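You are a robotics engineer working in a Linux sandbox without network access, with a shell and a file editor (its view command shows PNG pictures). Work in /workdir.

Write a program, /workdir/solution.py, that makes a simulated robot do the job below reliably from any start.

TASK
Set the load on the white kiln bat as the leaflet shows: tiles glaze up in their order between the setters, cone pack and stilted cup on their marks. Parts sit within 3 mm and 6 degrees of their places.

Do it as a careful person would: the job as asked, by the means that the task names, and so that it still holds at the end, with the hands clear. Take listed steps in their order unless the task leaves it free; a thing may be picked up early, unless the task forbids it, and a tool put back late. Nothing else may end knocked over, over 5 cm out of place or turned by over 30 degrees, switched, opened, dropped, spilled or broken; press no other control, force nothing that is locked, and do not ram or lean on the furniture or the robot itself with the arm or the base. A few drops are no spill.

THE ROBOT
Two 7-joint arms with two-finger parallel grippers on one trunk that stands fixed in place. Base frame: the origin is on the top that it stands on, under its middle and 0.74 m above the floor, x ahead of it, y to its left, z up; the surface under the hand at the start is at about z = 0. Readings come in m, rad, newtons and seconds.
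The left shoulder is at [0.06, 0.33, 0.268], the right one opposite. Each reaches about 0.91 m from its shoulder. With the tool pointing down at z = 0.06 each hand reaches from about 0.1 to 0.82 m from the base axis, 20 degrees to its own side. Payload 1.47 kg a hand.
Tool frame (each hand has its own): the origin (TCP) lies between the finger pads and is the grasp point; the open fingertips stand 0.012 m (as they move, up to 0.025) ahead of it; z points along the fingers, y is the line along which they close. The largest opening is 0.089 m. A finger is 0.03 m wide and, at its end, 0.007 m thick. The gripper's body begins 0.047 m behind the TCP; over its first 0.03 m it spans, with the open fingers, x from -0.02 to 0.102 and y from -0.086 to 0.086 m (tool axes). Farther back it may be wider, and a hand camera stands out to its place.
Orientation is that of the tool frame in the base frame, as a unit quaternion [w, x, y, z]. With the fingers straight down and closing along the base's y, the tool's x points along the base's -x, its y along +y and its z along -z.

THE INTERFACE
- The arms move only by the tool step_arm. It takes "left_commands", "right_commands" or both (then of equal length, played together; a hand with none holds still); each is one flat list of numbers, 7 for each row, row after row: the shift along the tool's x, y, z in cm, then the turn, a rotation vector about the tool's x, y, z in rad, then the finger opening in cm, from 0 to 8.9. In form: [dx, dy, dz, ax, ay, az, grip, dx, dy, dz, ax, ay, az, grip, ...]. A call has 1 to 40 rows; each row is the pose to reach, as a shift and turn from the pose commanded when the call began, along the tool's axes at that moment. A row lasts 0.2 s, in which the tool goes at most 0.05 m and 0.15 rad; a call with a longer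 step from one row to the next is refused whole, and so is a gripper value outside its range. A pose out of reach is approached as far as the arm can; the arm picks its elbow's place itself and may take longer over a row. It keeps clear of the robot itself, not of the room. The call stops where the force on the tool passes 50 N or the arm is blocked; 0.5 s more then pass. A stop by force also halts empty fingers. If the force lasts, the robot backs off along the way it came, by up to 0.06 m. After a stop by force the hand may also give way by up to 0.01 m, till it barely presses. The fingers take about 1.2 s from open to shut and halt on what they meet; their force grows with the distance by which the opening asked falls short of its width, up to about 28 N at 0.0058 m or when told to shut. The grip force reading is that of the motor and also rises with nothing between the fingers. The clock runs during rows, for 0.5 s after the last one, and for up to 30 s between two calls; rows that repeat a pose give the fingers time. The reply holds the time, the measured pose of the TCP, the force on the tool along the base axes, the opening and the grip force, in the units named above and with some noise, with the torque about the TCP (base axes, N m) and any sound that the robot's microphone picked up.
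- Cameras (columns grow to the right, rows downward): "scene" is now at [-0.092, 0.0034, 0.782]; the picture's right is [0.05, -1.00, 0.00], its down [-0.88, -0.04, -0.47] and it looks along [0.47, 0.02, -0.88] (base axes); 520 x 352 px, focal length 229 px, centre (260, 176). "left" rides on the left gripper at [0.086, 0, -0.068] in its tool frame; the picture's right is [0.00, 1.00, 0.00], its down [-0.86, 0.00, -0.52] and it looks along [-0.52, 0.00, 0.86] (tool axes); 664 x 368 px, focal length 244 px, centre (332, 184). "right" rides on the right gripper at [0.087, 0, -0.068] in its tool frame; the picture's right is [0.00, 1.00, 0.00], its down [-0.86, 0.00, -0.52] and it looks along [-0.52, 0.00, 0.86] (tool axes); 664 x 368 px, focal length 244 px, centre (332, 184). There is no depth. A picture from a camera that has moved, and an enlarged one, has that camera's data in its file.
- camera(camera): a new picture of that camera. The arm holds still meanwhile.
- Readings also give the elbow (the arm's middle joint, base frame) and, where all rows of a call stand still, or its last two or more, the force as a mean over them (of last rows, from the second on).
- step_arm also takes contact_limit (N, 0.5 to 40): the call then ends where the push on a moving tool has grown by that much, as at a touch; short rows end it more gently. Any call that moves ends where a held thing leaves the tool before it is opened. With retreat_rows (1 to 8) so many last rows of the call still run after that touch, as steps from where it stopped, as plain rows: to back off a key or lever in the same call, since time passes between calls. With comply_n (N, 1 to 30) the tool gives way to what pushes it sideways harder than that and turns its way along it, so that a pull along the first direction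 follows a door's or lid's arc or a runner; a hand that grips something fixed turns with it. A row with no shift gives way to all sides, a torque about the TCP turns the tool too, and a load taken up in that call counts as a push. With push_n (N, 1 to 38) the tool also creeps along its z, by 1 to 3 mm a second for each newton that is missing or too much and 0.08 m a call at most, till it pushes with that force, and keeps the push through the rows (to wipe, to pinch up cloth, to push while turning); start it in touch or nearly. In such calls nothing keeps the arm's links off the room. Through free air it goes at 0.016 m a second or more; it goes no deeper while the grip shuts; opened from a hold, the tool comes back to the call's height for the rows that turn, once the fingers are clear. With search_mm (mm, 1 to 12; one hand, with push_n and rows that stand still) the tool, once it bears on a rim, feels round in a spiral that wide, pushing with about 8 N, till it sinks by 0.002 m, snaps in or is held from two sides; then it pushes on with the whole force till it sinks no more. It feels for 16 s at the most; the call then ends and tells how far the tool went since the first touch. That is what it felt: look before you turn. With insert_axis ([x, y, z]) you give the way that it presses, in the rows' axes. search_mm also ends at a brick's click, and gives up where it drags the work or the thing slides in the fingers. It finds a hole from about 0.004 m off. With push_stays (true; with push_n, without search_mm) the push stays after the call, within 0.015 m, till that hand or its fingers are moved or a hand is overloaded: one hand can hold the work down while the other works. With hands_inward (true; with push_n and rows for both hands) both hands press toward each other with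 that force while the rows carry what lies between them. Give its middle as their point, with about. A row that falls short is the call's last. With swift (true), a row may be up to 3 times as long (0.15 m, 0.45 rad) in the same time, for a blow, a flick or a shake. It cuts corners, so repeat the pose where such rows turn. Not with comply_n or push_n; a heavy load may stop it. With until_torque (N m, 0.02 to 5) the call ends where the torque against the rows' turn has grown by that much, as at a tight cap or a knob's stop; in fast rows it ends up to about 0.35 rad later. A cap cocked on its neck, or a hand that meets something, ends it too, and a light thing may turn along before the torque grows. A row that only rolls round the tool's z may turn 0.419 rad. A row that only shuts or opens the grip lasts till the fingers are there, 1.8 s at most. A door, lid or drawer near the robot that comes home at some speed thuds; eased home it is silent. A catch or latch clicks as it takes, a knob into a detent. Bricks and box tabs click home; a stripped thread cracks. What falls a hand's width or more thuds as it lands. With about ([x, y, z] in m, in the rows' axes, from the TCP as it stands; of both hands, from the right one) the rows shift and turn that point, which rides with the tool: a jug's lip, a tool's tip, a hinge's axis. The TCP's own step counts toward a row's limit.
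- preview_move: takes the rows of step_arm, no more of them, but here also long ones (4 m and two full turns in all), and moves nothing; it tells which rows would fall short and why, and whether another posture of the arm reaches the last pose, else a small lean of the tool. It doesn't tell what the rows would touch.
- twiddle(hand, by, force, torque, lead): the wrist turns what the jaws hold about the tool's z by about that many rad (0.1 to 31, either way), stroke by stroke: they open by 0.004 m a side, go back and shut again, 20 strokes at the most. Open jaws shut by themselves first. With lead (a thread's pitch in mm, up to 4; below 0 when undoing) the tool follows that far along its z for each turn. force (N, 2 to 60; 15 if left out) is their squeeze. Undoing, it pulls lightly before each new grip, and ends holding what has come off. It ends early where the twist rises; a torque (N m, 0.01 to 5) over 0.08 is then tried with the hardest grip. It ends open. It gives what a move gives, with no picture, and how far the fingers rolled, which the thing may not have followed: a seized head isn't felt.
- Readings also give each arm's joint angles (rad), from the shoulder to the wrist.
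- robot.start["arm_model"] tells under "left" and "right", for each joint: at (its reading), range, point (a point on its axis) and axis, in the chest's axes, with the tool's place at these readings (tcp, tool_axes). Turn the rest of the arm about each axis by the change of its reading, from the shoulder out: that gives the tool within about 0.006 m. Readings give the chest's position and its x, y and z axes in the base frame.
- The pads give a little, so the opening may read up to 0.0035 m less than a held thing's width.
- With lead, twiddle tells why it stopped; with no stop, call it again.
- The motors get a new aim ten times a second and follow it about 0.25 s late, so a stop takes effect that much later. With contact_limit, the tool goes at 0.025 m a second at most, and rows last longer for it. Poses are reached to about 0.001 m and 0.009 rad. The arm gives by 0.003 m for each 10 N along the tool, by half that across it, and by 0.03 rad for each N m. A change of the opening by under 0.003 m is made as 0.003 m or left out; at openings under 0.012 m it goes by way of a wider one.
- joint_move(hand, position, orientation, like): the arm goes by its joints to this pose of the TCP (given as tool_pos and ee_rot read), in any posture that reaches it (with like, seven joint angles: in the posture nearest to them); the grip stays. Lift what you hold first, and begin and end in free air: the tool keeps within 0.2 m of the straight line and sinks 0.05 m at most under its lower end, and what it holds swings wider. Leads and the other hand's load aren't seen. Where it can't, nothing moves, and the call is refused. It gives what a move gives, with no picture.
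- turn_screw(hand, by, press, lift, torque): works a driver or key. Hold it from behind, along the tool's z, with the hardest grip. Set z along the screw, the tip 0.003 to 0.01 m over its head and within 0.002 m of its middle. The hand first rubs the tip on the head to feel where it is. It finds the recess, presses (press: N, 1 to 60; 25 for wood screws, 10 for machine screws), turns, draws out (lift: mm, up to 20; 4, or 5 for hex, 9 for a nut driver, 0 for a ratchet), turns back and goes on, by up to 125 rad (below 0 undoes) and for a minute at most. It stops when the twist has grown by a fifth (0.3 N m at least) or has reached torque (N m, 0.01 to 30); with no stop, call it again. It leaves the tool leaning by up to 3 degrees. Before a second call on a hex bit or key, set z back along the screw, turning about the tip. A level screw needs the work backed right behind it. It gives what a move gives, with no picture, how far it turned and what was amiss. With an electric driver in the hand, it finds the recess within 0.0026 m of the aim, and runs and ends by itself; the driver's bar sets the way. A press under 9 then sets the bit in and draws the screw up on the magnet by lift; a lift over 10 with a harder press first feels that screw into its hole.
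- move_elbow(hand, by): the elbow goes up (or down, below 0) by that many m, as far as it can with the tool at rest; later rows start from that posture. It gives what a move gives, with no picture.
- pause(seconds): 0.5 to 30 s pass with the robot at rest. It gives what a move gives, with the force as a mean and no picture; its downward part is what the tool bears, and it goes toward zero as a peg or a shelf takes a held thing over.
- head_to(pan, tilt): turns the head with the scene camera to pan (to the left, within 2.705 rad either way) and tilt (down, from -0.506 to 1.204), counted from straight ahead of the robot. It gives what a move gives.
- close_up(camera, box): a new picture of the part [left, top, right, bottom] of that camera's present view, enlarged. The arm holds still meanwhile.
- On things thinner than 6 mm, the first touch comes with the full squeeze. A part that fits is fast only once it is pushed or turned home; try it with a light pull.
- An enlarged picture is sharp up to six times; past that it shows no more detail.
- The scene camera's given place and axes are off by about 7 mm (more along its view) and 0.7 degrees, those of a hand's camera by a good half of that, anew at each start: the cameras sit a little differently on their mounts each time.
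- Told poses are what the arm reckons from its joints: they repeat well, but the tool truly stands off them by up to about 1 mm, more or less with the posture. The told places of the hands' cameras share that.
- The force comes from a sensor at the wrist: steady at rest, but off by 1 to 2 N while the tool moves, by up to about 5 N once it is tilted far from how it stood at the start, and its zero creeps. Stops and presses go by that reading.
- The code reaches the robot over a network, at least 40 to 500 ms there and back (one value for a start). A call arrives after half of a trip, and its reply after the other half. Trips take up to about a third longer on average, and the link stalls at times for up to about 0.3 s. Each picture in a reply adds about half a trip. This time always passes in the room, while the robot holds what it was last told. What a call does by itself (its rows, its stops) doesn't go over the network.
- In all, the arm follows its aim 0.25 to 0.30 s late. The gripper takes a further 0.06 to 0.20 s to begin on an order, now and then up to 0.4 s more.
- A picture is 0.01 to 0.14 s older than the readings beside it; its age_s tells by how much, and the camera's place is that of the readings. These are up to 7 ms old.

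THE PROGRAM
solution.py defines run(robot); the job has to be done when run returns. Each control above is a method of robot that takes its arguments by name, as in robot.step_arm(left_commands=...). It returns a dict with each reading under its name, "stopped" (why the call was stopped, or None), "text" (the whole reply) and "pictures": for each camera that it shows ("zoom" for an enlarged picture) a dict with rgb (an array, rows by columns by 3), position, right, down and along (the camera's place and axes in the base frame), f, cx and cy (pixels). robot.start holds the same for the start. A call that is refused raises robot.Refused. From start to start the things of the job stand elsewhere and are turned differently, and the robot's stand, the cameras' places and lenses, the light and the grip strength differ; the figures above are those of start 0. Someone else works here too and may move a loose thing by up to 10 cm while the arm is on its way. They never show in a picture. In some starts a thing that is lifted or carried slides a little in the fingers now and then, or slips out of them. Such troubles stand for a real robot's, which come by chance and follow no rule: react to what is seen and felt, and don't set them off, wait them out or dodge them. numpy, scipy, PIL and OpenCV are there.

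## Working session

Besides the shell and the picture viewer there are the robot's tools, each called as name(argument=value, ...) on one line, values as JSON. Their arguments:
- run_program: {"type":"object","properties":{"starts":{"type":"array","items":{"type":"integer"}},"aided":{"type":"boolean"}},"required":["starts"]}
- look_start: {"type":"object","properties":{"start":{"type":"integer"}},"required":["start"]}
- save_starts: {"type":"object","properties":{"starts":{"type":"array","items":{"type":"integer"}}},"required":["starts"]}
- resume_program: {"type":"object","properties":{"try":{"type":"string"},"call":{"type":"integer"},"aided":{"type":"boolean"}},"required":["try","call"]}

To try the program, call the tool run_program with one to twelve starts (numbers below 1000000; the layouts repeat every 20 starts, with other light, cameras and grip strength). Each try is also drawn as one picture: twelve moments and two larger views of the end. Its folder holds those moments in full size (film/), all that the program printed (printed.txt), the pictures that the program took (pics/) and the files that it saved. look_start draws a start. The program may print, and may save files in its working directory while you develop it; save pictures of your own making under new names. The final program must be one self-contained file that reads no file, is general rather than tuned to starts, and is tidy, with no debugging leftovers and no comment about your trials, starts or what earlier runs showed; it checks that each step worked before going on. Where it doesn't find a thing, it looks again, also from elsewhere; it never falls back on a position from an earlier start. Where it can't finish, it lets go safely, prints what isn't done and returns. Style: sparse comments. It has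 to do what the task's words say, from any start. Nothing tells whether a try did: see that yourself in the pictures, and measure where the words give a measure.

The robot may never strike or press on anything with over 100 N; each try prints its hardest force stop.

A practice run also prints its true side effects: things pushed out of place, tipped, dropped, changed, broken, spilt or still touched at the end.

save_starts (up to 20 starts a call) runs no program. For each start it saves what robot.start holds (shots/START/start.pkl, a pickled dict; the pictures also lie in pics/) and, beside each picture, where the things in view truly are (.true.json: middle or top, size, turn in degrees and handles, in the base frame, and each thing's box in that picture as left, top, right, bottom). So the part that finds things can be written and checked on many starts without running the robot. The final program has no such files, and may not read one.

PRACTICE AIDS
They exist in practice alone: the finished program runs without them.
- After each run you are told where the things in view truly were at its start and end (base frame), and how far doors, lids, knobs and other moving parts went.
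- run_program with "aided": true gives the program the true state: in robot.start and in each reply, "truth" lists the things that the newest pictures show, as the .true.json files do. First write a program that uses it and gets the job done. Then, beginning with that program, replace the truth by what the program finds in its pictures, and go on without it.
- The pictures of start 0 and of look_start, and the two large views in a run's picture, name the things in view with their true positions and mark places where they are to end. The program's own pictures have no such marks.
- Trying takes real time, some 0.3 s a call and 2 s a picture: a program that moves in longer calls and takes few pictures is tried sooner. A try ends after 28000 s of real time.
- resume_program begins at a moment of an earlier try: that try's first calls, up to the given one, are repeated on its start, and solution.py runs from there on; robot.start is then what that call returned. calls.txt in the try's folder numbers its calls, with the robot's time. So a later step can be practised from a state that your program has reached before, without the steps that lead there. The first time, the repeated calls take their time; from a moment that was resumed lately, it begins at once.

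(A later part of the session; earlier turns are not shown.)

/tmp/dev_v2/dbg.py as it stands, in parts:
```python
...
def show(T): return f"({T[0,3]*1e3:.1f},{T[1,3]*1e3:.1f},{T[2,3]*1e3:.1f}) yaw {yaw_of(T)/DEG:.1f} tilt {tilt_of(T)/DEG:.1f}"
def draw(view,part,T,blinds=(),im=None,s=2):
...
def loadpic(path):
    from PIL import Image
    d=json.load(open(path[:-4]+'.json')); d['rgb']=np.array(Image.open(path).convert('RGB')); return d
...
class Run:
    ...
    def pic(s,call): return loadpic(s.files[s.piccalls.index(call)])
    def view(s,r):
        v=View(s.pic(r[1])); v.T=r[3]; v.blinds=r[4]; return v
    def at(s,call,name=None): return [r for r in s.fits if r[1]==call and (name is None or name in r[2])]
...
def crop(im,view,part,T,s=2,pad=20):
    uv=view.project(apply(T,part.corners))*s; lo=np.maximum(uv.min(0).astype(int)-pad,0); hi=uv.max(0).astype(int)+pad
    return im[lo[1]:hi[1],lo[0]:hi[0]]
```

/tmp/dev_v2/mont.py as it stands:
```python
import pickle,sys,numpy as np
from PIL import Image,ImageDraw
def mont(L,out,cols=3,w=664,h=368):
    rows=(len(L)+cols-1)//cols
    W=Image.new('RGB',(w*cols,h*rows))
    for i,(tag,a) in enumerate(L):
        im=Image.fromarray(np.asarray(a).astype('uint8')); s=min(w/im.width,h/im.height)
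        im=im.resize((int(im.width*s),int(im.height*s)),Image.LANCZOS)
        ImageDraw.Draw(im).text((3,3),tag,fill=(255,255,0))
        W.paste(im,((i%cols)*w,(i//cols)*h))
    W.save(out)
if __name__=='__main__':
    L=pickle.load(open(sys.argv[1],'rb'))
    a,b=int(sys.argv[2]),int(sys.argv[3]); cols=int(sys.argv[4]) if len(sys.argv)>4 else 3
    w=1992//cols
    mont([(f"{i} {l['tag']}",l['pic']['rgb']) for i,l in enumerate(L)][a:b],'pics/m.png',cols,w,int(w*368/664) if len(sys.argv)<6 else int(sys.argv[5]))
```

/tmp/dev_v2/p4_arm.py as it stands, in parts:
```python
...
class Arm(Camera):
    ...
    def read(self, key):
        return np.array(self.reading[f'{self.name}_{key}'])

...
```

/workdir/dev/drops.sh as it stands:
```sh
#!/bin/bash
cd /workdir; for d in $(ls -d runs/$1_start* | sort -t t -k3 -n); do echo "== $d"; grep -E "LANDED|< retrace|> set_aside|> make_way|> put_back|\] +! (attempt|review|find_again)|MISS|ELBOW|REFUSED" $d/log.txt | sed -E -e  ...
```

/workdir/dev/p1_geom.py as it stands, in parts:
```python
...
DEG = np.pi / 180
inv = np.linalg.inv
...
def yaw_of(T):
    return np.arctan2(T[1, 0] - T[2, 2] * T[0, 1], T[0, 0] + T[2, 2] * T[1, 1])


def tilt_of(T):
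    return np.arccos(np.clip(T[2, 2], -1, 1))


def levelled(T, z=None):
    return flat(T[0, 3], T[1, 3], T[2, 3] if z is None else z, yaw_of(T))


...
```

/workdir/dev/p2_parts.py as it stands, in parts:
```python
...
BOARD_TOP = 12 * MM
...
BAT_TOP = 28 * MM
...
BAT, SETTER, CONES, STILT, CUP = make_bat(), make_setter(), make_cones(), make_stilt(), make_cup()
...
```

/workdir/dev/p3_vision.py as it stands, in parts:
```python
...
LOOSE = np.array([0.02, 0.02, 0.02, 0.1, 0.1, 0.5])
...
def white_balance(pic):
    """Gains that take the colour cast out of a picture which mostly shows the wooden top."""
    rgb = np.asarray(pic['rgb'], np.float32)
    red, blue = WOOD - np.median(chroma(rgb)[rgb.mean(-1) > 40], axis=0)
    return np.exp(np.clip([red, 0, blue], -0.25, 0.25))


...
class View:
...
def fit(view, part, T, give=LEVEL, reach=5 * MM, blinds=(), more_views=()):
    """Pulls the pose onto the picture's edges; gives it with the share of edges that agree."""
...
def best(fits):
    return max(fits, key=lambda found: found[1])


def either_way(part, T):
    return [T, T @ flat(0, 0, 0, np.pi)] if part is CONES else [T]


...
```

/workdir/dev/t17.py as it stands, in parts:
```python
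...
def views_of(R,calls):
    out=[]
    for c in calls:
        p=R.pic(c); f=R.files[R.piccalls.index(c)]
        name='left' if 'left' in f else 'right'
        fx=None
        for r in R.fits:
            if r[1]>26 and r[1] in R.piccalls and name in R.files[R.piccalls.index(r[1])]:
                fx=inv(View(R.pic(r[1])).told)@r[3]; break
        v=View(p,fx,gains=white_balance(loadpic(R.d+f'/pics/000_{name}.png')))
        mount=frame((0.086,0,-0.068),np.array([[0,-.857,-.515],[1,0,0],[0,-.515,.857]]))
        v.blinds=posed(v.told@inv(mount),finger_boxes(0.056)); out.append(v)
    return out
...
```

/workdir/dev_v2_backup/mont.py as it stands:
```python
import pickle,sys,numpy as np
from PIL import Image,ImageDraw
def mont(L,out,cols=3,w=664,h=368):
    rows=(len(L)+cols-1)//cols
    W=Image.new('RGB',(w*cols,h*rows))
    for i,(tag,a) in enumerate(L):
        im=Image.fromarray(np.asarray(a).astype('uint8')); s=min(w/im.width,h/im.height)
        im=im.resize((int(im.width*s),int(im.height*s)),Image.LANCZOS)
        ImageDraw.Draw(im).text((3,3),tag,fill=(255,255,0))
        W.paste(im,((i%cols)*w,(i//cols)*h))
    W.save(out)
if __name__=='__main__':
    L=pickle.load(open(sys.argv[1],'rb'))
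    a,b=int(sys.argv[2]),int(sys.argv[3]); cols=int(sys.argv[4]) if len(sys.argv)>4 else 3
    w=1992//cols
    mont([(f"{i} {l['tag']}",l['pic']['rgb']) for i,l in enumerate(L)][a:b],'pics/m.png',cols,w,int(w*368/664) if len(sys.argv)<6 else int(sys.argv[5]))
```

```bash
cd /workdir; dev/drops.sh 018 150 | grep -vE "^[0-9]+ ! attempt Mishap\('the .* slipped|LANDED (blue|yellow|pink|setter)" 
```

```text
== runs/018_start1
48 < retrace True blue tile(394.7,-69.9,20.2 y96.9 t6.8) TRUE[394, -70, 26] y-84.0 t0 cpu4.4
48 > set_aside blue tile(394.7,-69.9,20.2 y96.9 t6.8) []
85 < retrace True setter(234.7,158.9,26.5 y99.1 t10.2) TRUE[234, 162, 43] y-81.0 t10 cpu1.3
85 > set_aside setter(234.7,158.9,26.5 y99.1 t10.2) [4 items]
93 ! review Mishap('the setter slipped out of the fingers')
101 < retrace True setter(234.5,158.7,26.6 y99.2 t10.3) TRUE[234, 162, 43] y-81.0 t10 cpu1.4
101 > set_aside setter(234.5,158.7,26.6 y99.2 t10.3) [4 items]
156 < retrace True yellow tile(382.8,5.2,19.6 y96.0 t3.7) TRUE[382, 6, 26] y-85.0 t0 cpu1.3
198 < retrace True setter(333.9,268.5,18.2 y89.2 t0.1) TRUE[335, 268, 35] y-91.0 t0 cpu1.1
231 LANDED green tile  TRUE[346, 113, 28] y-125.0 t25 gap 42
239 < retrace True green tile(348.2,112.5,22.5 y-125.2 t25.5) TRUE[346, 113, 28] y-125.0 t25 cpu4.2
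239 > set_aside green tile(348.2,112.5,22.5 y-125.2 t25.5) [4 items]
298 < retrace True setter(279.8,-167.4,18.0 y103.1 t0.1) TRUE[280, -167, 35] y-77.0 t0 cpu1.8
339 < retrace True pink tile(367.4,78.5,19.3 y99.5 t3.0) TRUE[367, 79, 26] y-81.0 t0 cpu1.4
376 LANDED cone pack  TRUE[385, -129, 45] y-85.0 t9 gap 22
385 < retrace True cone pack(300.7,-61.3,28.3 y-79.4 t0.5) TRUE[301, -61, 57] y-80.0 t0 cpu3.3
402 LANDED cone pack  TRUE[280, -45, 57] y-88.0 t0 gap 14
410 < retrace True cone pack(278.7,-44.0,29.2 y92.1 t0.5) TRUE[280, -45, 57] y-88.0 t0 cpu3.3
414 > make_way cone pack(278.7,-44.0,29.2 y92.1 t0.5) (276.4,-42.2,28.0 y-88.2)
414 > set_aside cone pack(278.7,-44.0,29.2 y92.1 t0.5) [36 items]
430 LANDED cone pack  TRUE[280, -45, 57] y-88.0 t0 gap 14
438 < retrace True cone pack(279.0,-43.9,29.9 y91.7 t0.4) TRUE[280, -45, 57] y-88.0 t0 cpu3.3
442 > make_way cone pack(279.0,-43.9,29.9 y91.7 t0.4) (276.7,-42.4,28.0 y-88.2)
442 > set_aside cone pack(279.0,-43.9,29.9 y91.7 t0.4) [36 items]
491 LANDED stilt  TRUE[263, -91, 36] y-88.0 t0 gap 33
499 < retrace True stilt(259.0,-90.5,27.4 y32.3 t0.5) TRUE[263, -91, 36] y-88.0 t0 cpu2.2
516 LANDED stilt  TRUE[260, -109, 32] y-38.0 t26 gap 33
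524 < retrace True stilt(257.2,-107.8,24.2 y-41.8 t28.4) TRUE[260, -109, 32] y-38.0 t26 cpu6.6
524 > set_aside stilt(257.2,-107.8,24.2 y-41.8 t28.4) [18 items]
536 LANDED stilt  TRUE[259, -113, 30] y19.0 t31 gap 33
536 ! review Mishap('the stilt slipped out of the fingers')
544 < retrace True stilt(258.0,-111.7,21.9 y18.8 t31.5) TRUE[259, -113, 30] y19.0 t31 cpu8.4
544 > set_aside stilt(258.0,-111.7,21.9 y18.8 t31.5) [18 items]
549 > make_way stilt(258.0,-111.7,21.9 y18.8 t31.5) (216.6,-44.3,28.0 y-88.2)
549 > set_aside stilt(258.0,-111.7,21.9 y18.8 t31.5) [18 items]
549 > set_aside cup(405.6,-253.5,12.0 y-0.0) [3 items]
562 LANDED cup  TRUE[412, -185, 38] y-69.0 t5 gap 43
571 < retrace True cup(413.5,-184.9,12.7 y0.0 t1.2) TRUE[414, -184, 36] y-69.0 t0 cpu2.0
571 > set_aside stilt(258.0,-111.7,21.9 y18.8 t31.5) [18 items]
576 > make_way stilt(258.0,-111.7,21.9 y18.8 t31.5) (217.5,-45.9,28.0 y-87.8)
576 > set_aside stilt(258.0,-111.7,21.9 y18.8 t31.5) [18 items]
576 > set_aside cup(413.5,-184.9,12.7 y0.0 t1.2) [3 items]
588 LANDED cup  TRUE[407, -241, 36] y-72.0 t0 gap 43
596 < retrace True cup(407.0,-241.8,12.8 y-0.0 t1.1) TRUE[407, -241, 36] y-72.0 t0 cpu1.9
596 > set_aside stilt(258.0,-111.7,21.9 y18.8 t31.5) [18 items]
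600 > make_way stilt(258.0,-111.7,21.9 y18.8 t31.5) (217.7,-46.0,28.0 y-87.8)
600 > set_aside stilt(258.0,-111.7,21.9 y18.8 t31.5) [18 items]
600 > set_aside cup(407.0,-241.8,12.8 y-0.0 t1.1) [3 items]
612 LANDED cup  TRUE[422, -171, 36] y-69.0 t0 gap 43
620 < retrace True cup(421.6,-171.4,12.7 y0.0 t0.7) TRUE[422, -171, 36] y-69.0 t0 cpu1.8
620 > set_aside stilt(258.0,-111.7,21.9 y18.8 t31.5) [18 items]
625 > make_way stilt(258.0,-111.7,21.9 y18.8 t31.5) (217.7,-45.7,28.0 y-87.8)
625 > set_aside stilt(258.0,-111.7,21.9 y18.8 t31.5) [18 items]
625 > set_aside cup(421.6,-171.4,12.7 y0.0 t0.7) [3 items]
642 < retrace True cup(402.8,-258.6,13.1 y0.0 t1.1) TRUE[403, -258, 36] y-57.0 t0 cpu2.0
642 > set_aside stilt(258.0,-111.7,21.9 y18.8 t31.5) [18 items]
646 > make_way stilt(258.0,-111.7,21.9 y18.8 t31.5) (217.8,-46.0,28.0 y-87.8)
646 > set_aside stilt(258.0,-111.7,21.9 y18.8 t31.5) [18 items]
646 > set_aside cup(402.8,-258.6,13.1 y0.0 t1.1) [3 items]
661 > make_way stilt(258.0,-111.7,21.9 y18.8 t31.5) (217.8,-46.0,28.0 y-87.8)
661 > set_aside stilt(258.0,-111.7,21.9 y18.8 t31.5) [18 items]
661 > set_aside cup(421.1,-167.2,12.0 y-68.2) [3 items]
676 > make_way stilt(258.0,-111.7,21.9 y18.8 t31.5) (217.8,-46.0,28.0 y-87.8)
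676 > set_aside stilt(258.0,-111.7,21.9 y18.8 t31.5) [18 items]
676 > set_aside cup(407.1,-254.4,12.0 y-75.0) [3 items]
691 > make_way stilt(258.0,-111.7,21.9 y18.8 t31.5) (217.8,-46.0,28.0 y-87.8)
691 > set_aside stilt(258.0,-111.7,21.9 y18.8 t31.5) [18 items]
691 > set_aside cup(420.9,-166.9,12.0 y-68.2) [3 items]
706 > make_way stilt(258.0,-111.7,21.9 y18.8 t31.5) (217.8,-46.0,28.0 y-87.8)
706 > set_aside stilt(258.0,-111.7,21.9 y18.8 t31.5) [18 items]
706 > set_aside cup(407.1,-254.7,12.0 y-75.0) [3 items]
721 > make_way stilt(258.0,-111.7,21.9 y18.8 t31.5) (217.8,-46.0,28.0 y-87.8)
721 > set_aside stilt(258.0,-111.7,21.9 y18.8 t31.5) [18 items]
721 > set_aside cup(421.5,-167.2,12.0 y-68.2) [3 items]
736 > make_way stilt(258.0,-111.7,21.9 y18.8 t31.5) (217.8,-46.0,28.0 y-87.8)
736 > set_aside stilt(258.0,-111.7,21.9 y18.8 t31.5) [18 items]
736 > set_aside cup(407.8,-254.9,12.0 y-75.0) [3 items]
== runs/018_start5
47 < retrace True blue tile(429.3,32.9,17.2 y-1.1 t10.9) TRUE[428, 34, 24] y-92.0 t14 cpu1.2
47 > set_aside blue tile(429.3,32.9,17.2 y-1.1 t10.9) []
85 < retrace True setter(311.3,345.0,17.9 y91.8 t0.2) TRUE[312, 345, 35] y-88.0 t0 cpu1.4
126 < retrace True yellow tile(411.5,111.7,16.3 y92.7 t8.0) TRUE[409, 111, 23] y-88.0 t12 cpu1.4
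126 > set_aside yellow tile(411.5,111.7,16.3 y92.7 t8.0) [(300.6,371.2,12.0 y92.1) (300.6,371.2,12.0 y137.1)]
181 < retrace True setter(451.4,418.4,17.7 y165.4 t0.1) TRUE[452, 418, 35] y-15.0 t0 cpu1.4
214 LANDED green tile  TRUE[441, 238, 26] y-92.0 t0 gap 42
222 < retrace True green tile(441.4,238.5,19.5 y87.8 t5.3) TRUE[441, 238, 26] y-92.0 t0 cpu4.4
222 > set_aside green tile(441.4,238.5,19.5 y87.8 t5.3) [4 items]
278 < retrace True setter(307.5,-54.4,18.2 y92.1 t0.1) TRUE[306, -55, 35] y-88.0 t0 cpu1.0
300 ELBOW move_elbow [0.8, -0.6, -0.2, 2.7, -0.2, 1.1, -1.0] None
320 < retrace True pink tile(450.4,164.7,19.7 y-1.3 t2.6) TRUE[450, 165, 26] y-92.0 t0 cpu1.4
353 LANDED cone pack  TRUE[388, 2, 41] y-89.0 t0 gap 14
361 < retrace True cone pack(389.3,1.7,10.0 y92.0 t0.5) TRUE[388, 2, 41] y-89.0 t0 cpu3.4
365 > make_way cone pack(389.3,1.7,10.0 y92.0 t0.5) (340.9,60.6,28.0 y-92.0)
365 > set_aside cone pack(389.3,1.7,10.0 y92.0 t0.5) [35 items]
381 LANDED cone pack  TRUE[340, -59, 41] y-82.0 t0 gap 48
389 < retrace True cone pack(341.5,-58.6,12.1 y-81.9 t0.5) TRUE[340, -59, 41] y-82.0 t0 cpu3.2
393 > make_way cone pack(341.5,-58.6,12.1 y-81.9 t0.5) (340.5,61.4,28.0 y-92.1)
393 > set_aside cone pack(341.5,-58.6,12.1 y-81.9 t0.5) [35 items]
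405 LANDED cone pack  TRUE[286, -106, 41] y-90.0 t0 gap 48
413 < retrace True cone pack(288.1,-106.0,12.0 y-89.9 t0.2) TRUE[286, -106, 41] y-90.0 t0 cpu3.3
446 LANDED stilt  TRUE[348, -14, 28] y-48.0 t23 gap 33
454 < retrace True stilt(349.1,-13.7,19.0 y-47.9 t25.7) TRUE[348, -14, 28] y-48.0 t23 cpu8.9
454 > set_aside stilt(349.1,-13.7,19.0 y-47.9 t25.7) [21 items]
459 > make_way stilt(349.1,-13.7,19.0 y-47.9 t25.7) (280.5,63.7,28.0 y-92.0)
459 > set_aside stilt(349.1,-13.7,19.0 y-47.9 t25.7) [21 items]
459 > set_aside cup(425.9,-163.0,12.0 y0.0) [4 items]
461 ELBOW move_elbow [-0.1, -0.4, -0.5, 2.1, -0.2, 1.4, -1.4] None
473 LANDED cup  TRUE[457, -82, 36] y-98.0 t0 gap 43
482 < retrace True cup(456.3,-81.3,12.7 y0.0 t0.8) TRUE[457, -82, 36] y-98.0 t0 cpu2.0
482 > set_aside stilt(349.1,-13.7,19.0 y-47.9 t25.7) [21 items]
487 < inspect  SEAT pink tile(-54.1,0.3,108.0 y-1.1) err 0.9mm 1.1deg MISS cone pack(68.6,34.9,0.0 y-179.6) err 1.2mm 179.6deg 
487 > make_way cone pack(338.9,60.9,28.0 y88.1) (340.0,61.5,28.0 y-92.2)
487 > set_aside cone pack(338.9,60.9,28.0 y88.1) [43 items]
524 > make_way stilt(349.1,-13.7,19.0 y-47.9 t25.7) (281.6,63.0,28.0 y-91.9)
524 > set_aside stilt(349.1,-13.7,19.0 y-47.9 t25.7) [21 items]
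524 > set_aside cup(456.3,-81.3,12.7 y0.0 t0.8) [4 items]
536 LANDED cup  TRUE[511, 30, 30] y-98.0 t16 gap 42
544 < retrace True cup(505.3,30.7,6.4 y-0.0 t16.3) TRUE[511, 30, 30] y-98.0 t16 cpu1.9
544 > set_aside stilt(349.1,-13.7,19.0 y-47.9 t25.7) [24 items]
544 > set_aside cup(505.3,30.7,6.4 y-0.0 t16.3) [7 items]
557 LANDED cup  TRUE[507, 22, 30] y-93.0 t18 gap 43
557 ! review Mishap('the cup slipped out of the fingers')
566 < retrace True cup(500.1,23.1,7.8 y-0.0 t17.0) TRUE[507, 22, 30] y-93.0 t18 cpu2.0
566 > set_aside stilt(349.1,-13.7,19.0 y-47.9 t25.7) [24 items]
566 > set_aside cup(500.1,23.1,7.8 y-0.0 t17.0) [7 items]
587 > make_way stilt(349.1,-13.7,19.0 y-47.9 t25.7) (280.2,63.7,28.0 y-92.2)
587 > set_aside stilt(349.1,-13.7,19.0 y-47.9 t25.7) [16 items]
587 > set_aside cup(307.6,-54.4,12.0 y167.0) [5 items]
602 > make_way stilt(349.1,-13.7,19.0 y-47.9 t25.7) (280.2,63.7,28.0 y-92.2)
602 > set_aside stilt(349.1,-13.7,19.0 y-47.9 t25.7) [19 items]
602 > set_aside cup(285.4,-108.0,12.0 y-41.9) [4 items]
617 > make_way stilt(349.1,-13.7,19.0 y-47.9 t25.7) (280.2,63.7,28.0 y-92.2)
617 > set_aside stilt(349.1,-13.7,19.0 y-47.9 t25.7) [21 items]
617 > set_aside cup(422.7,-165.4,12.0 y-45.0) [4 items]
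632 > make_way stilt(349.1,-13.7,19.0 y-47.9 t25.7) (280.2,63.7,28.0 y-92.2)
632 > set_aside stilt(349.1,-13.7,19.0 y-47.9 t25.7) [21 items]
632 > set_aside cup(451.6,-79.7,12.0 y-47.3) [4 items]
647 > make_way stilt(349.1,-13.7,19.0 y-47.9 t25.7) (280.2,63.7,28.0 y-92.2)
647 > set_aside stilt(349.1,-13.7,19.0 y-47.9 t25.7) [21 items]
647 > set_aside cup(421.9,-164.3,12.0 y-45.0) [4 items]
662 > make_way stilt(349.1,-13.7,19.0 y-47.9 t25.7) (280.2,63.7,28.0 y-92.2)
662 > set_aside stilt(349.1,-13.7,19.0 y-47.9 t25.7) [21 items]
662 > set_aside cup(451.5,-79.8,12.0 y-47.3) [4 items]
677 > make_way stilt(349.1,-13.7,19.0 y-47.9 t25.7) (280.2,63.7,28.0 y-92.2)
677 > set_aside stilt(349.1,-13.7,19.0 y-47.9 t25.7) [21 items]
677 > set_aside cup(423.3,-165.3,12.0 y-45.0) [4 items]
692 > make_way stilt(349.1,-13.7,19.0 y-47.9 t25.7) (280.2,63.7,28.0 y-92.2)
692 > set_aside stilt(349.1,-13.7,19.0 y-47.9 t25.7) [21 items]
692 > set_aside cup(451.3,-80.4,12.0 y-47.3) [4 items]
== runs/018_start9
47 < retrace True blue tile(315.8,36.8,27.5 y2.1 t1.4) TRUE[316, 37, 34] y-88.0 t0 cpu1.1
84 < retrace True setter(225.3,232.4,17.7 y29.1) TRUE[225, 232, 35] y29.0 t0 cpu1.4
121 ELBOW joint_move [-0.7, -0.3, -0.0, 2.0, -0.0, 1.5, -1.6] None
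127 < retrace True yellow tile(338.4,54.7,21.3 y91.4 t24.8) TRUE[340, 56, 28] y-88.0 t25 cpu4.5
127 > set_aside yellow tile(338.4,54.7,21.3 y91.4 t24.8) [(223.7,236.9,12.0 y27.3) (223.7,236.9,12.0 y72.3)]
154 ! attempt Mishap('the fingers did not close on the yellow tile')
199 < retrace True setter(363.0,284.4,18.3 y86.3 t0.1) TRUE[362, 285, 35] y-94.0 t0 cpu1.1
232 LANDED green tile  TRUE[353, 97, 29] y-101.0 t151 gap 42
240 < retrace False  cpu3.8
250 < retrace False  cpu4.2
258 < retrace False  cpu4.0
267 < retrace False  cpu4.0
276 < retrace False  cpu4.7
285 < retrace False  cpu4.5
294 < retrace False  cpu4.5
304 < retrace False  cpu1.8
306 ELBOW joint_move [-0.7, -0.3, -0.0, 2.0, -0.0, 1.5, -1.6] None
315 < retrace False  cpu4.8
323 < retrace False  cpu4.7
331 < retrace False  cpu4.7
335 ! attempt Mishap('the green tile was not found')
346 < retrace False  cpu4.5
354 < retrace False  cpu4.6
363 < retrace False  cpu4.6
372 < retrace False  cpu4.6
381 < retrace False  cpu4.4
390 < retrace False  cpu4.3
399 < retrace False  cpu4.5
408 < retrace False  cpu4.8
416 < retrace False  cpu4.7
424 < retrace False  cpu4.3
424 ! attempt Mishap('the green tile was not found')
436 < retrace False  cpu4.6
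444 < retrace False  cpu4.6
453 < retrace False  cpu4.5
462 < retrace False  cpu4.4
471 < retrace False  cpu4.2
480 < retrace False  cpu4.2
489 < retrace False  cpu4.0
498 < retrace False  cpu4.7
506 < retrace False  cpu4.6
514 < retrace False  cpu4.3
514 ! attempt Mishap('the green tile was not found')
526 < retrace False  cpu4.4
534 < retrace False  cpu4.3
543 < retrace False  cpu4.5
552 < retrace False  cpu5.0
561 < retrace False  cpu5.0
570 < retrace False  cpu5.1
579 < retrace False  cpu5.1
588 < retrace False  cpu5.3
596 < retrace False  cpu5.1
604 < retrace False  cpu5.0
604 ! attempt Mishap('the green tile was not found')
616 < retrace False  cpu5.3
624 < retrace False  cpu4.8
633 < retrace False  cpu5.2
642 < retrace False  cpu5.1
651 < retrace False  cpu5.0
660 < retrace False  cpu5.1
669 < retrace False  cpu4.7
678 < retrace False  cpu5.1
686 < retrace False  cpu4.5
694 < retrace False  cpu4.3
694 ! attempt Mishap('the green tile was not found')
706 < retrace False  cpu4.5
714 < retrace False  cpu3.9
723 < retrace False  cpu4.3
732 < retrace False  cpu4.3
741 < retrace False  cpu4.5
750 < retrace False  cpu4.6
759 < retrace False  cpu4.4
768 < retrace False  cpu4.5
776 < retrace False  cpu4.0
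784 < retrace False  cpu4.3
784 ! attempt Mishap('the green tile was not found')
796 < retrace False  cpu4.3
804 < retrace False  cpu4.0
813 < retrace False  cpu4.0
822 < retrace False  cpu3.9
831 < retrace False  cpu4.0
840 < retrace False  cpu3.8
849 < retrace False  cpu4.1
858 < retrace False  cpu4.1
866 < retrace False  cpu4.3
874 < retrace False  cpu4.0
874 ! attempt Mishap('the green tile was not found')
886 < retrace False  cpu4.1
894 < retrace False  cpu3.9
903 < retrace False  cpu4.0
912 < retrace False  cpu3.8
921 < retrace False  cpu4.0
930 < retrace False  cpu3.8
939 < retrace False  cpu4.0
948 < retrace False  cpu4.4
956 < retrace False  cpu4.0
964 < retrace False  cpu4.1
964 ! attempt Mishap('the green tile was not found')
976 < retrace False  cpu4.1
984 < retrace False  cpu4.3
993 < retrace False  cpu4.2
1002 < retrace False  cpu4.3
1011 < retrace False  cpu4.3
1020 < retrace False  cpu4.4
1029 < retrace False  cpu4.2
1038 < retrace False  cpu4.8
1046 < retrace False  cpu4.5
1054 < retrace False  cpu4.6
1054 ! attempt Mishap('the green tile was not found')
1066 < retrace False  cpu4.4
1074 < retrace False  cpu4.5
1083 < retrace False  cpu4.5
1092 < retrace False  cpu4.6
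1101 < retrace False  cpu4.4
1110 < retrace False  cpu5.0
1119 < retrace False  cpu4.4
1128 < retrace False  cpu4.6
1136 < retrace False  cpu4.4
1144 < retrace False  cpu4.3
1144 ! attempt Mishap('the green tile was not found')
1156 < retrace False  cpu4.5
1164 < retrace False  cpu4.3
1173 < retrace False  cpu4.3
1182 < retrace False  cpu4.2
1191 < retrace False  cpu4.1
1200 < retrace False  cpu4.3
1209 < retrace False  cpu4.3
1218 < retrace False  cpu3.7
1226 < retrace False  cpu4.3
1234 < retrace False  cpu4.1
1234 ! attempt Mishap('the green tile was not found')
1238 ELBOW joint_move [-0.7, -0.3, -0.0, 2.0, -0.0, 1.5, -1.6] None
1247 < retrace False  cpu4.2
1255 < retrace False  cpu4.5
1264 < retrace False  cpu4.3
1273 < retrace False  cpu4.2
1282 < retrace False  cpu4.5
1291 < retrace False  cpu4.4
1300 < retrace False  cpu4.1
1309 < retrace False  cpu4.4
1317 < retrace False  cpu4.5
1325 < retrace False  cpu4.2
1325 ! attempt Mishap('the green tile was not found')
1337 < retrace False  cpu4.3
1345 < retrace False  cpu4.4
1354 < retrace False  cpu4.0
1363 < retrace False  cpu3.8
1372 < retrace False  cpu4.0
1381 < retrace False  cpu4.0
1390 < retrace False  cpu4.1
1399 < retrace False  cpu3.9
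1407 < retrace False  cpu4.1
1415 < retrace False  cpu3.9
1415 ! attempt Mishap('the green tile was not found')
== runs/018_start14
47 < retrace True blue tile(427.0,19.4,19.1 y-85.1 t6.6) TRUE[427, 20, 26] y-86.0 t0 cpu4.4
47 > set_aside blue tile(427.0,19.4,19.1 y-85.1 t6.6) []
85 < retrace True setter(309.1,32.2,32.5 y-70.5 t18.1) TRUE[311, 28, 48] y-70.0 t18 cpu14.4
85 > set_aside setter(309.1,32.2,32.5 y-70.5 t18.1) [(285.6,-112.3,18.0 y96.1) (285.6,-112.3,18.0 y141.1)]
141 < retrace True yellow tile(319.2,84.7,65.6 y22.0 t3.6) TRUE[319, 85, 72] y-68.0 t4 cpu1.2
141 > set_aside yellow tile(319.2,84.7,65.6 y22.0 t3.6) [(285.6,-112.3,12.0 y96.1) (285.6,-112.3,12.0 y141.1)]
196 < retrace True setter(301.8,331.7,18.3 y97.2 t0.1) TRUE[302, 331, 35] y-83.0 t0 cpu1.7
232 LANDED green tile  TRUE[372, 164, 37] y-33.0 t90 gap 42
240 < retrace False  cpu3.9
250 < retrace True green tile(375.2,168.8,37.5 y-32.8 t89.2) TRUE[372, 164, 37] y-33.0 t90 cpu4.9
250 > set_aside green tile(375.2,168.8,37.5 y-32.8 t89.2) [6 items]
254 > make_way green tile(375.2,168.8,37.5 y-32.8 t89.2) (306.7,85.9,100.0 y116.0)
254 > set_aside green tile(375.2,168.8,37.5 y-32.8 t89.2) [6 items]
254 > set_aside pink tile(437.2,170.2,20.0 y0.7) [6 items]
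274 < retrace True pink tile(439.5,153.4,19.4 y72.8 t12.0) TRUE[439, 152, 26] y-108.0 t15 cpu1.5
274 > set_aside green tile(375.2,168.8,37.5 y-32.8 t89.2) [6 items]
274 > set_aside pink tile(439.5,153.4,19.4 y72.8 t12.0) [6 items]
292 > make_way green tile(375.2,168.8,37.5 y-32.8 t89.2) (306.7,85.8,100.0 y116.0)
292 > set_aside green tile(375.2,168.8,37.5 y-32.8 t89.2) [4 items]
292 > set_aside stilt(378.1,-75.6,12.0 y28.8) [8 items]
304 LANDED stilt  TRUE[378, -72, 20] y-48.0 t0 gap 33
312 < retrace True stilt(375.2,-74.5,11.8 y71.8 t0.3) TRUE[378, -72, 20] y-48.0 t0 cpu1.6
312 > set_aside green tile(375.2,168.8,37.5 y-32.8 t89.2) [4 items]
316 > make_way green tile(375.2,168.8,37.5 y-32.8 t89.2) (306.5,85.7,100.0 y116.0)
316 > set_aside green tile(375.2,168.8,37.5 y-32.8 t89.2) [4 items]
316 > set_aside stilt(375.2,-74.5,11.8 y71.8 t0.3) [10 items]
328 LANDED stilt  TRUE[381, -73, 20] y-64.0 t0 gap 33
336 < retrace True stilt(377.2,-74.8,11.7 y55.4 t0.2) TRUE[381, -73, 20] y-64.0 t0 cpu1.4
336 > set_aside green tile(375.2,168.8,37.5 y-32.8 t89.2) [4 items]
340 > make_way green tile(375.2,168.8,37.5 y-32.8 t89.2) (306.4,85.9,100.0 y116.0)
340 > set_aside green tile(375.2,168.8,37.5 y-32.8 t89.2) [4 items]
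340 > set_aside stilt(377.2,-74.8,11.7 y55.4 t0.2) [11 items]
352 LANDED stilt  TRUE[379, -71, 20] y-48.0 t0 gap 33
360 < retrace True stilt(376.0,-74.0,12.0 y72.5 t0.5) TRUE[379, -71, 20] y-48.0 t0 cpu1.9
360 > set_aside green tile(375.2,168.8,37.5 y-32.8 t89.2) [4 items]
364 > make_way green tile(375.2,168.8,37.5 y-32.8 t89.2) (306.4,85.7,100.0 y116.0)
364 > set_aside green tile(375.2,168.8,37.5 y-32.8 t89.2) [4 items]
364 > set_aside stilt(376.0,-74.0,12.0 y72.5 t0.5) [10 items]
379 > make_way green tile(375.2,168.8,37.5 y-32.8 t89.2) (306.4,85.7,100.0 y116.0)
379 > set_aside green tile(375.2,168.8,37.5 y-32.8 t89.2) [4 items]
379 > set_aside stilt(375.5,-73.1,12.0 y42.3) [10 items]
394 > make_way green tile(375.2,168.8,37.5 y-32.8 t89.2) (306.4,85.7,100.0 y116.0)
394 > set_aside green tile(375.2,168.8,37.5 y-32.8 t89.2) [4 items]
394 > set_aside stilt(375.1,-73.0,12.0 y12.2) [10 items]
409 > make_way green tile(375.2,168.8,37.5 y-32.8 t89.2) (306.4,85.7,100.0 y116.0)
409 > set_aside green tile(375.2,168.8,37.5 y-32.8 t89.2) [4 items]
409 > set_aside stilt(378.1,-75.4,12.0 y31.4) [10 items]
424 > make_way green tile(375.2,168.8,37.5 y-32.8 t89.2) (306.4,85.7,100.0 y116.0)
424 > set_aside green tile(375.2,168.8,37.5 y-32.8 t89.2) [4 items]
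424 > set_aside stilt(377.9,-75.2,12.0 y76.5) [10 items]
439 > make_way green tile(375.2,168.8,37.5 y-32.8 t89.2) (306.4,85.7,100.0 y116.0)
439 > set_aside green tile(375.2,168.8,37.5 y-32.8 t89.2) [4 items]
439 > set_aside stilt(378.2,-75.4,12.0 y46.5) [11 items]
454 > make_way green tile(375.2,168.8,37.5 y-32.8 t89.2) (306.4,85.7,100.0 y116.0)
454 > set_aside green tile(375.2,168.8,37.5 y-32.8 t89.2) [4 items]
454 > set_aside stilt(378.0,-75.4,12.0 y31.4) [10 items]
469 > make_way green tile(375.2,168.8,37.5 y-32.8 t89.2) (306.4,85.7,100.0 y116.0)
469 > set_aside green tile(375.2,168.8,37.5 y-32.8 t89.2) [4 items]
469 > set_aside stilt(377.8,-75.4,12.0 y76.4) [10 items]
484 > make_way green tile(375.2,168.8,37.5 y-32.8 t89.2) (306.4,85.7,100.0 y116.0)
484 > set_aside green tile(375.2,168.8,37.5 y-32.8 t89.2) [4 items]
484 > set_aside stilt(377.3,-75.7,12.0 y46.2) [11 items]
```

```bash
cd /workdir; cat > dev/t18.py <<'E'
exec(open('/workdir/dev/dbg.py').read())
# cone pack direction: margin of the true direction in each recorded picture
rows=[]
for d in sorted(glob.glob('runs/01[268]_start*')):
    R=Run(os.path.basename(d)+'/'*0) if 0 else None
    rec=pickle.load(open(d+'/rec.pkl','rb'))
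    by={}
    for r in rec:
        if r[0]=='fit' and r[2]=='cone pack' and np.allclose(r[6],LOOSE): by.setdefault(r[1],[]).append(r)
    out=[]
    for c,rs in by.items():
        if len(rs)>=2:
            a,b=rs[:2]; T=a[-1][0]; e=inv(T)@a[3]
            out.append(f"{c}:{a[-1][1]:.2f}/{b[-1][1]:.2f}@{e[2,3]*1e3:.0f}")
    print(d[5:],' '.join(out))
E
python3 dev/t18.py
```

```text
012_start20 151:0.97/0.86@169 164:0.96/0.86@171 203:0.98/0.90@286
012_start21 151:0.98/0.87@171 164:0.96/0.86@171 203:0.98/0.91@276
012_start27 155:0.95/0.86@172 168:0.96/0.85@173 207:0.98/0.89@278
012_start31 
012_start34 152:0.97/0.86@166 166:0.96/0.87@165 207:0.95/0.68@277
012_start35 151:0.98/0.87@170 164:0.96/0.88@170 203:0.98/0.92@279
012_start36 151:0.96/0.86@169 164:0.96/0.88@170 203:0.99/0.93@284
012_start37 164:0.98/0.87@175 177:0.96/0.86@176 216:1.00/0.70@268
012_start38 209:0.96/0.85@165 222:0.95/0.87@165 260:0.96/0.89@276
012_start39 152:0.96/0.87@169 166:0.97/0.87@170 213:0.99/0.92@280
016_start42 157:0.95/0.85@162 170:0.97/0.87@161 210:0.98/0.90@285
016_start43 164:0.97/0.87@167 177:0.97/0.86@166 220:0.98/0.90@280
016_start44 151:0.96/0.85@159 164:0.97/0.86@159 206:0.99/0.91@274
016_start45 168:0.96/0.86@162 181:0.94/0.87@163 219:0.87/0.83@275
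016_start46 166:0.96/0.87@170 179:0.96/0.87@171 218:0.98/0.91@282
016_start47 184:0.98/0.85@161 197:0.96/0.87@160 236:0.99/0.90@285
016_start48 154:0.97/0.85@165 167:0.97/0.87@166 210:0.96/0.90@278
016_start49 151:0.95/0.86@174 164:0.95/0.85@174 207:1.00/0.91@279
016_start50 152:0.98/0.86@171 165:0.97/0.87@170 203:0.99/0.91@281
016_start51 151:0.96/0.85@167 174:0.97/0.86@182 217:0.99/0.90@283
016_start52 151:0.95/0.83@160 164:0.98/0.87@162 210:0.98/0.90@282
016_start53 154:0.97/0.87@162 167:0.95/0.87@165 217:0.98/0.91@282
018_start1 368:0.98/0.87@165 394:0.96/0.86@164 418:0.76/0.83@155 422:0.87/0.79@162 446:0.76/0.87@155 450:0.86/0.80@162 462:0.93/0.83@168 466:0.96/0.86@163 479:0.97/0.87@164 504:0.90/0.77@277 549:0.89/0.83@276 576:0.98/0.89@277 600:0.98/0.90@277 625:0.98/0.87@276 646:0.98/0.88@278
018_start14 
018_start5 345:0.97/0.87@169 369:0.74/0.86@166 373:0.91/0.76@165 397:0.91/0.80@165 421:0.93/0.82@168 434:0.94/0.87@168 459:0.96/0.86@279 487:0.74/0.80@275 492:0.87/0.95@167 496:0.96/0.88@168 507:0.97/0.87@168 511:0.95/0.86@169 524:0.95/0.87@169 587:0.98/0.91@280
018_start9 
```

```bash
cd /workdir; cat > dev/t19.py <<'E'
exec(open('/workdir/dev/dbg.py').read())
ims=[]
for run,calls in (('018_start1',(418,422,446,450,504,549)),('018_start5',(369,373,487,492)),('016_start45',(219,))):
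    R=Run(run+'/'[:0]) if run!='018_start1' else None
    if R is None:
        g=glob.glob; glob.glob=lambda p,**k: g(p.replace('018_start1*','018_start1'),**k); R=Run(run); glob.glob=g
    for c in calls:
        r=[r for r in R.at(c,'cone') if np.allclose(r[6],LOOSE)][0]
        v=R.view(r); name='left' if 'left' in R.files[R.piccalls.index(c-1)] else 'right'
        v=View(R.pic(c),gains=white_balance(loadpic(R.d+f'/pics/000_{name}.png'))); v.T=r[3]; v.blinds=r[4]
        T0=r[5]; a=[fit(v,CONES,G,LOOSE) for G in either_way(CONES,T0)]
        T1=best(a)[0]
        b=[fit(v,CONES,G,LOOSE) for G in either_way(CONES,T1)]
        z=min((BOARD_TOP,BAT_TOP),key=lambda z:abs(z-T1[2,3]))
        l=[fit(v,CONES,G) for G in either_way(CONES,levelled(T1,z))]
        print(run,c,show(T0),'|',*[f'{yaw_of(T)/DEG:.0f}/t{tilt_of(T)/DEG:.1f}:{q:.2f}' for T,q in a+b+l])
        if c in (418,369,487):
            ims+=[cv2.resize(crop(draw(v,CONES,T),v,CONES,T),(300,300)) for T,q in a]
cv2.imwrite('/tmp/a.png',np.hstack(ims)[...,::-1])
E
python3 dev/t19.py
```

```text
018_start1 418 (278.7,-44.0,29.2) yaw 92.1 tilt 0.5 | 92/t2.9:0.76 -89/t4.8:0.83 -89/t6.0:0.87 91/t5.2:0.78 -87/t0.0:0.58 92/t0.0:0.54
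018_start1 422 (280.2,-47.0,33.4) yaw -88.5 tilt 4.8 | -89/t6.5:0.87 91/t5.3:0.79 -89/t6.6:0.87 91/t5.9:0.79 -88/t0.0:0.62 92/t0.0:0.53
018_start1 446 (279.0,-43.9,29.9) yaw 91.7 tilt 0.4 | 91/t3.1:0.76 -89/t5.6:0.87 -89/t6.0:0.87 91/t6.6:0.81 -88/t0.0:0.58 92/t0.0:0.52
018_start1 450 (280.1,-46.5,32.3) yaw -88.7 tilt 5.6 | -89/t6.6:0.86 91/t6.7:0.80 -89/t6.7:0.86 91/t6.7:0.80 -88/t0.0:0.61 92/t0.0:0.51
018_start1 504 (276.9,-43.3,28.0) yaw -88.0 tilt 0.0 | -88/t0.8:0.90 92/t5.9:0.77 -88/t0.8:0.90 92/t6.6:0.89 -88/t0.0:0.89 92/t0.0:0.76
018_start1 549 (277.3,-43.2,28.0) yaw -87.9 tilt 0.0 | -87/t0.9:0.89 93/t6.4:0.80 -87/t1.0:0.89 93/t7.4:0.89 -87/t0.0:0.90 93/t0.0:0.74
018_start5 369 (389.3,1.7,10.0) yaw 92.0 tilt 0.5 | 92/t4.2:0.74 -88/t0.4:0.86 -88/t0.4:0.86 92/t4.2:0.74 -88/t0.0:0.91 92/t0.0:0.75
018_start5 373 (390.2,2.2,12.0) yaw -87.9 tilt 0.0 | -88/t0.5:0.91 92/t4.8:0.76 -88/t0.5:0.91 92/t5.2:0.77 -88/t0.0:0.91 92/t0.0:0.79
018_start5 487 (339.3,61.0,28.0) yaw -91.9 tilt 0.0 | -92/t2.8:0.74 88/t5.4:0.80 88/t7.9:0.82 -92/t7.1:0.81 88/t0.0:0.74 -92/t0.0:0.79
018_start5 492 (340.9,60.7,28.0) yaw 88.3 tilt 0.0 | 88/t1.2:0.87 -92/t0.4:0.95 -92/t0.4:0.95 88/t1.2:0.87 -92/t0.0:0.90 88/t0.0:0.81
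016_start45 219 (339.9,59.2,28.0) yaw -91.9 tilt 0.0 | -92/t0.1:0.87 88/t3.5:0.83 -92/t0.1:0.87 88/t3.5:0.83 -92/t0.0:0.90 88/t0.0:0.79
```

View /tmp/a.png

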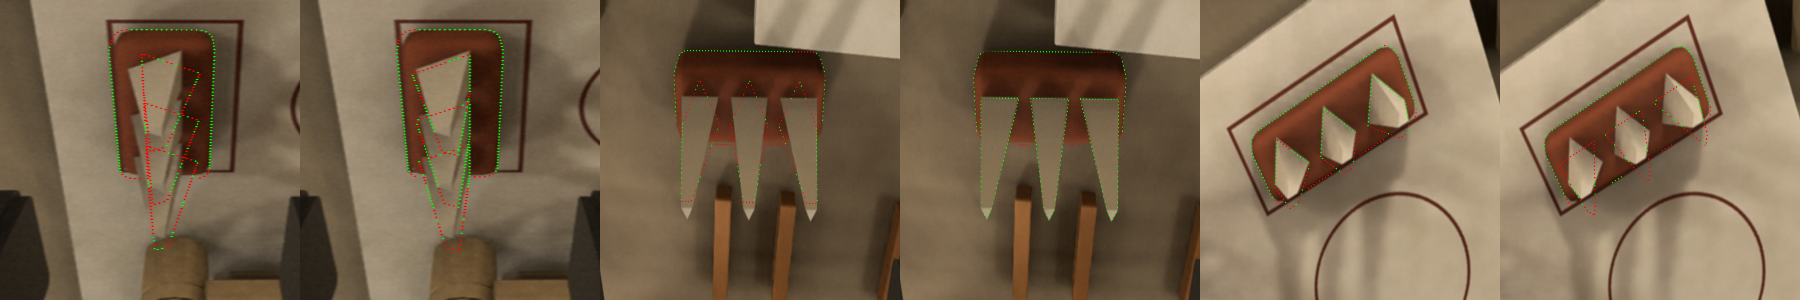

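```bash
cd /workdir; for d in runs/0{0[4-9],1[0-6]}_start*; do [ -f $d/log.txt ] && grep -B3 -E "! attempt Mishap\('(it|the .*) slipped" $d/log.txt | grep -E "STOP|slipped" | grep STOP | sed -E -e 's/lag\[([^]]*)\]/lag[\1]/' -e 's/F\[[^]]*\]//' -e 's/\] +/] /' | cut -c1-175 | sed "s|^|${d:5} |"; done | cut -c1-200; grep -h -A2 -m1 -i "left the\|leaves the\|no longer" runs/016_start47/calls.txt | head -5
```

```text
007_start0 [104  231.9] r 6r->(258.7,89.1,108.6 y88.0 t0.0) lag[-0.1, -0.2, -0.6, 0.2, 0.2, 0.1] gap41.4   STOP stopped in row 6 (right hand): the held thing left the tool; the commanded
007_start0 [170  359.6] r 6r->(258.7,89.6,108.6 y88.4 t0.0) lag[0.2, 0.5, -0.2, 0.3, 0.3, 0.2] gap41.4   STOP stopped in row 6 (right hand): the held thing left the tool; the commanded p
008_start18 [ 46  134.0] r 21r->(230.3,174.4,87.7 y92.0 t0.3) lag[-80.8, 82.6, 10.0, -0.1, -0.1, -0.3] gap42.4   STOP stopped in row 12 (right hand): the held thing left the tool; the com
010_start18 [106  236.0] l 25r->(229.6,175.0,140.7 y-87.9 t0.1) lag[-129.9, -102.3, 49.0, 0.1, -0.1, -73.4] gap42.4   STOP stopped in row 11 (left hand): the held thing left the tool; the
011_start10 [106  222.0] l 15r->(288.7,21.1,159.6 y-89.0 t0.3) lag[-36.7, -94.5, 21.3, -0.1, 0.2, -0.1] gap41.7   STOP stopped in row 6 (left hand): the held thing left the tool; the comm
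011_start3 [107  206.2] l 6r->(443.8,139.3,64.7 y-90.8 t0.0) lag[0.1, -0.1, -0.1, 0.0, 0.0, 0.0] gap39.5   STOP stopped in row 6 (left hand): the held thing left the tool; the commanded 
012_start37 [ 53  114.7] r 16r->(250.8,70.1,104.4 y89.1 t0.3) lag[66.9, 1.1, 5.0, -0.0, 0.2, -1.5] gap41.6   STOP stopped in row 10 (right hand): the held thing left the tool; the command
012_start38 [ 48  133.1] r 6r->(376.2,6.7,64.5 y91.9 t0.2) lag[0.0, -0.3, 0.2, -0.0, 0.0, 0.0] gap41.6   STOP stopped in row 6 (right hand): the held thing left the tool; the commanded po
012_start38 [165  351.9] r 26r->(231.0,173.1,177.1 y92.3 t0.4) lag[-213.9, 5.2, 87.6, 0.4, -0.1, -3.9] gap42.0   STOP stopped in row 10 (right hand): the held thing left the tool; the com
016_start47 [ 39   99.2] r 18r->(232.8,86.0,88.4 y91.3 t0.3) lag[-80.0, 83.9, 18.0, 0.0, -0.0, -0.3] gap42.0   STOP stopped in row 9 (right hand): the held thing left the tool; the comman
016_start47 [159  298.6] l 20r->(233.8,85.8,196.1 y-88.6 t0.1) lag[14.6, -140.6, 108.5, 0.2, 0.2, -0.1] gap42.0   STOP stopped in row 4 (left hand): the held thing left the tool; the comm
```

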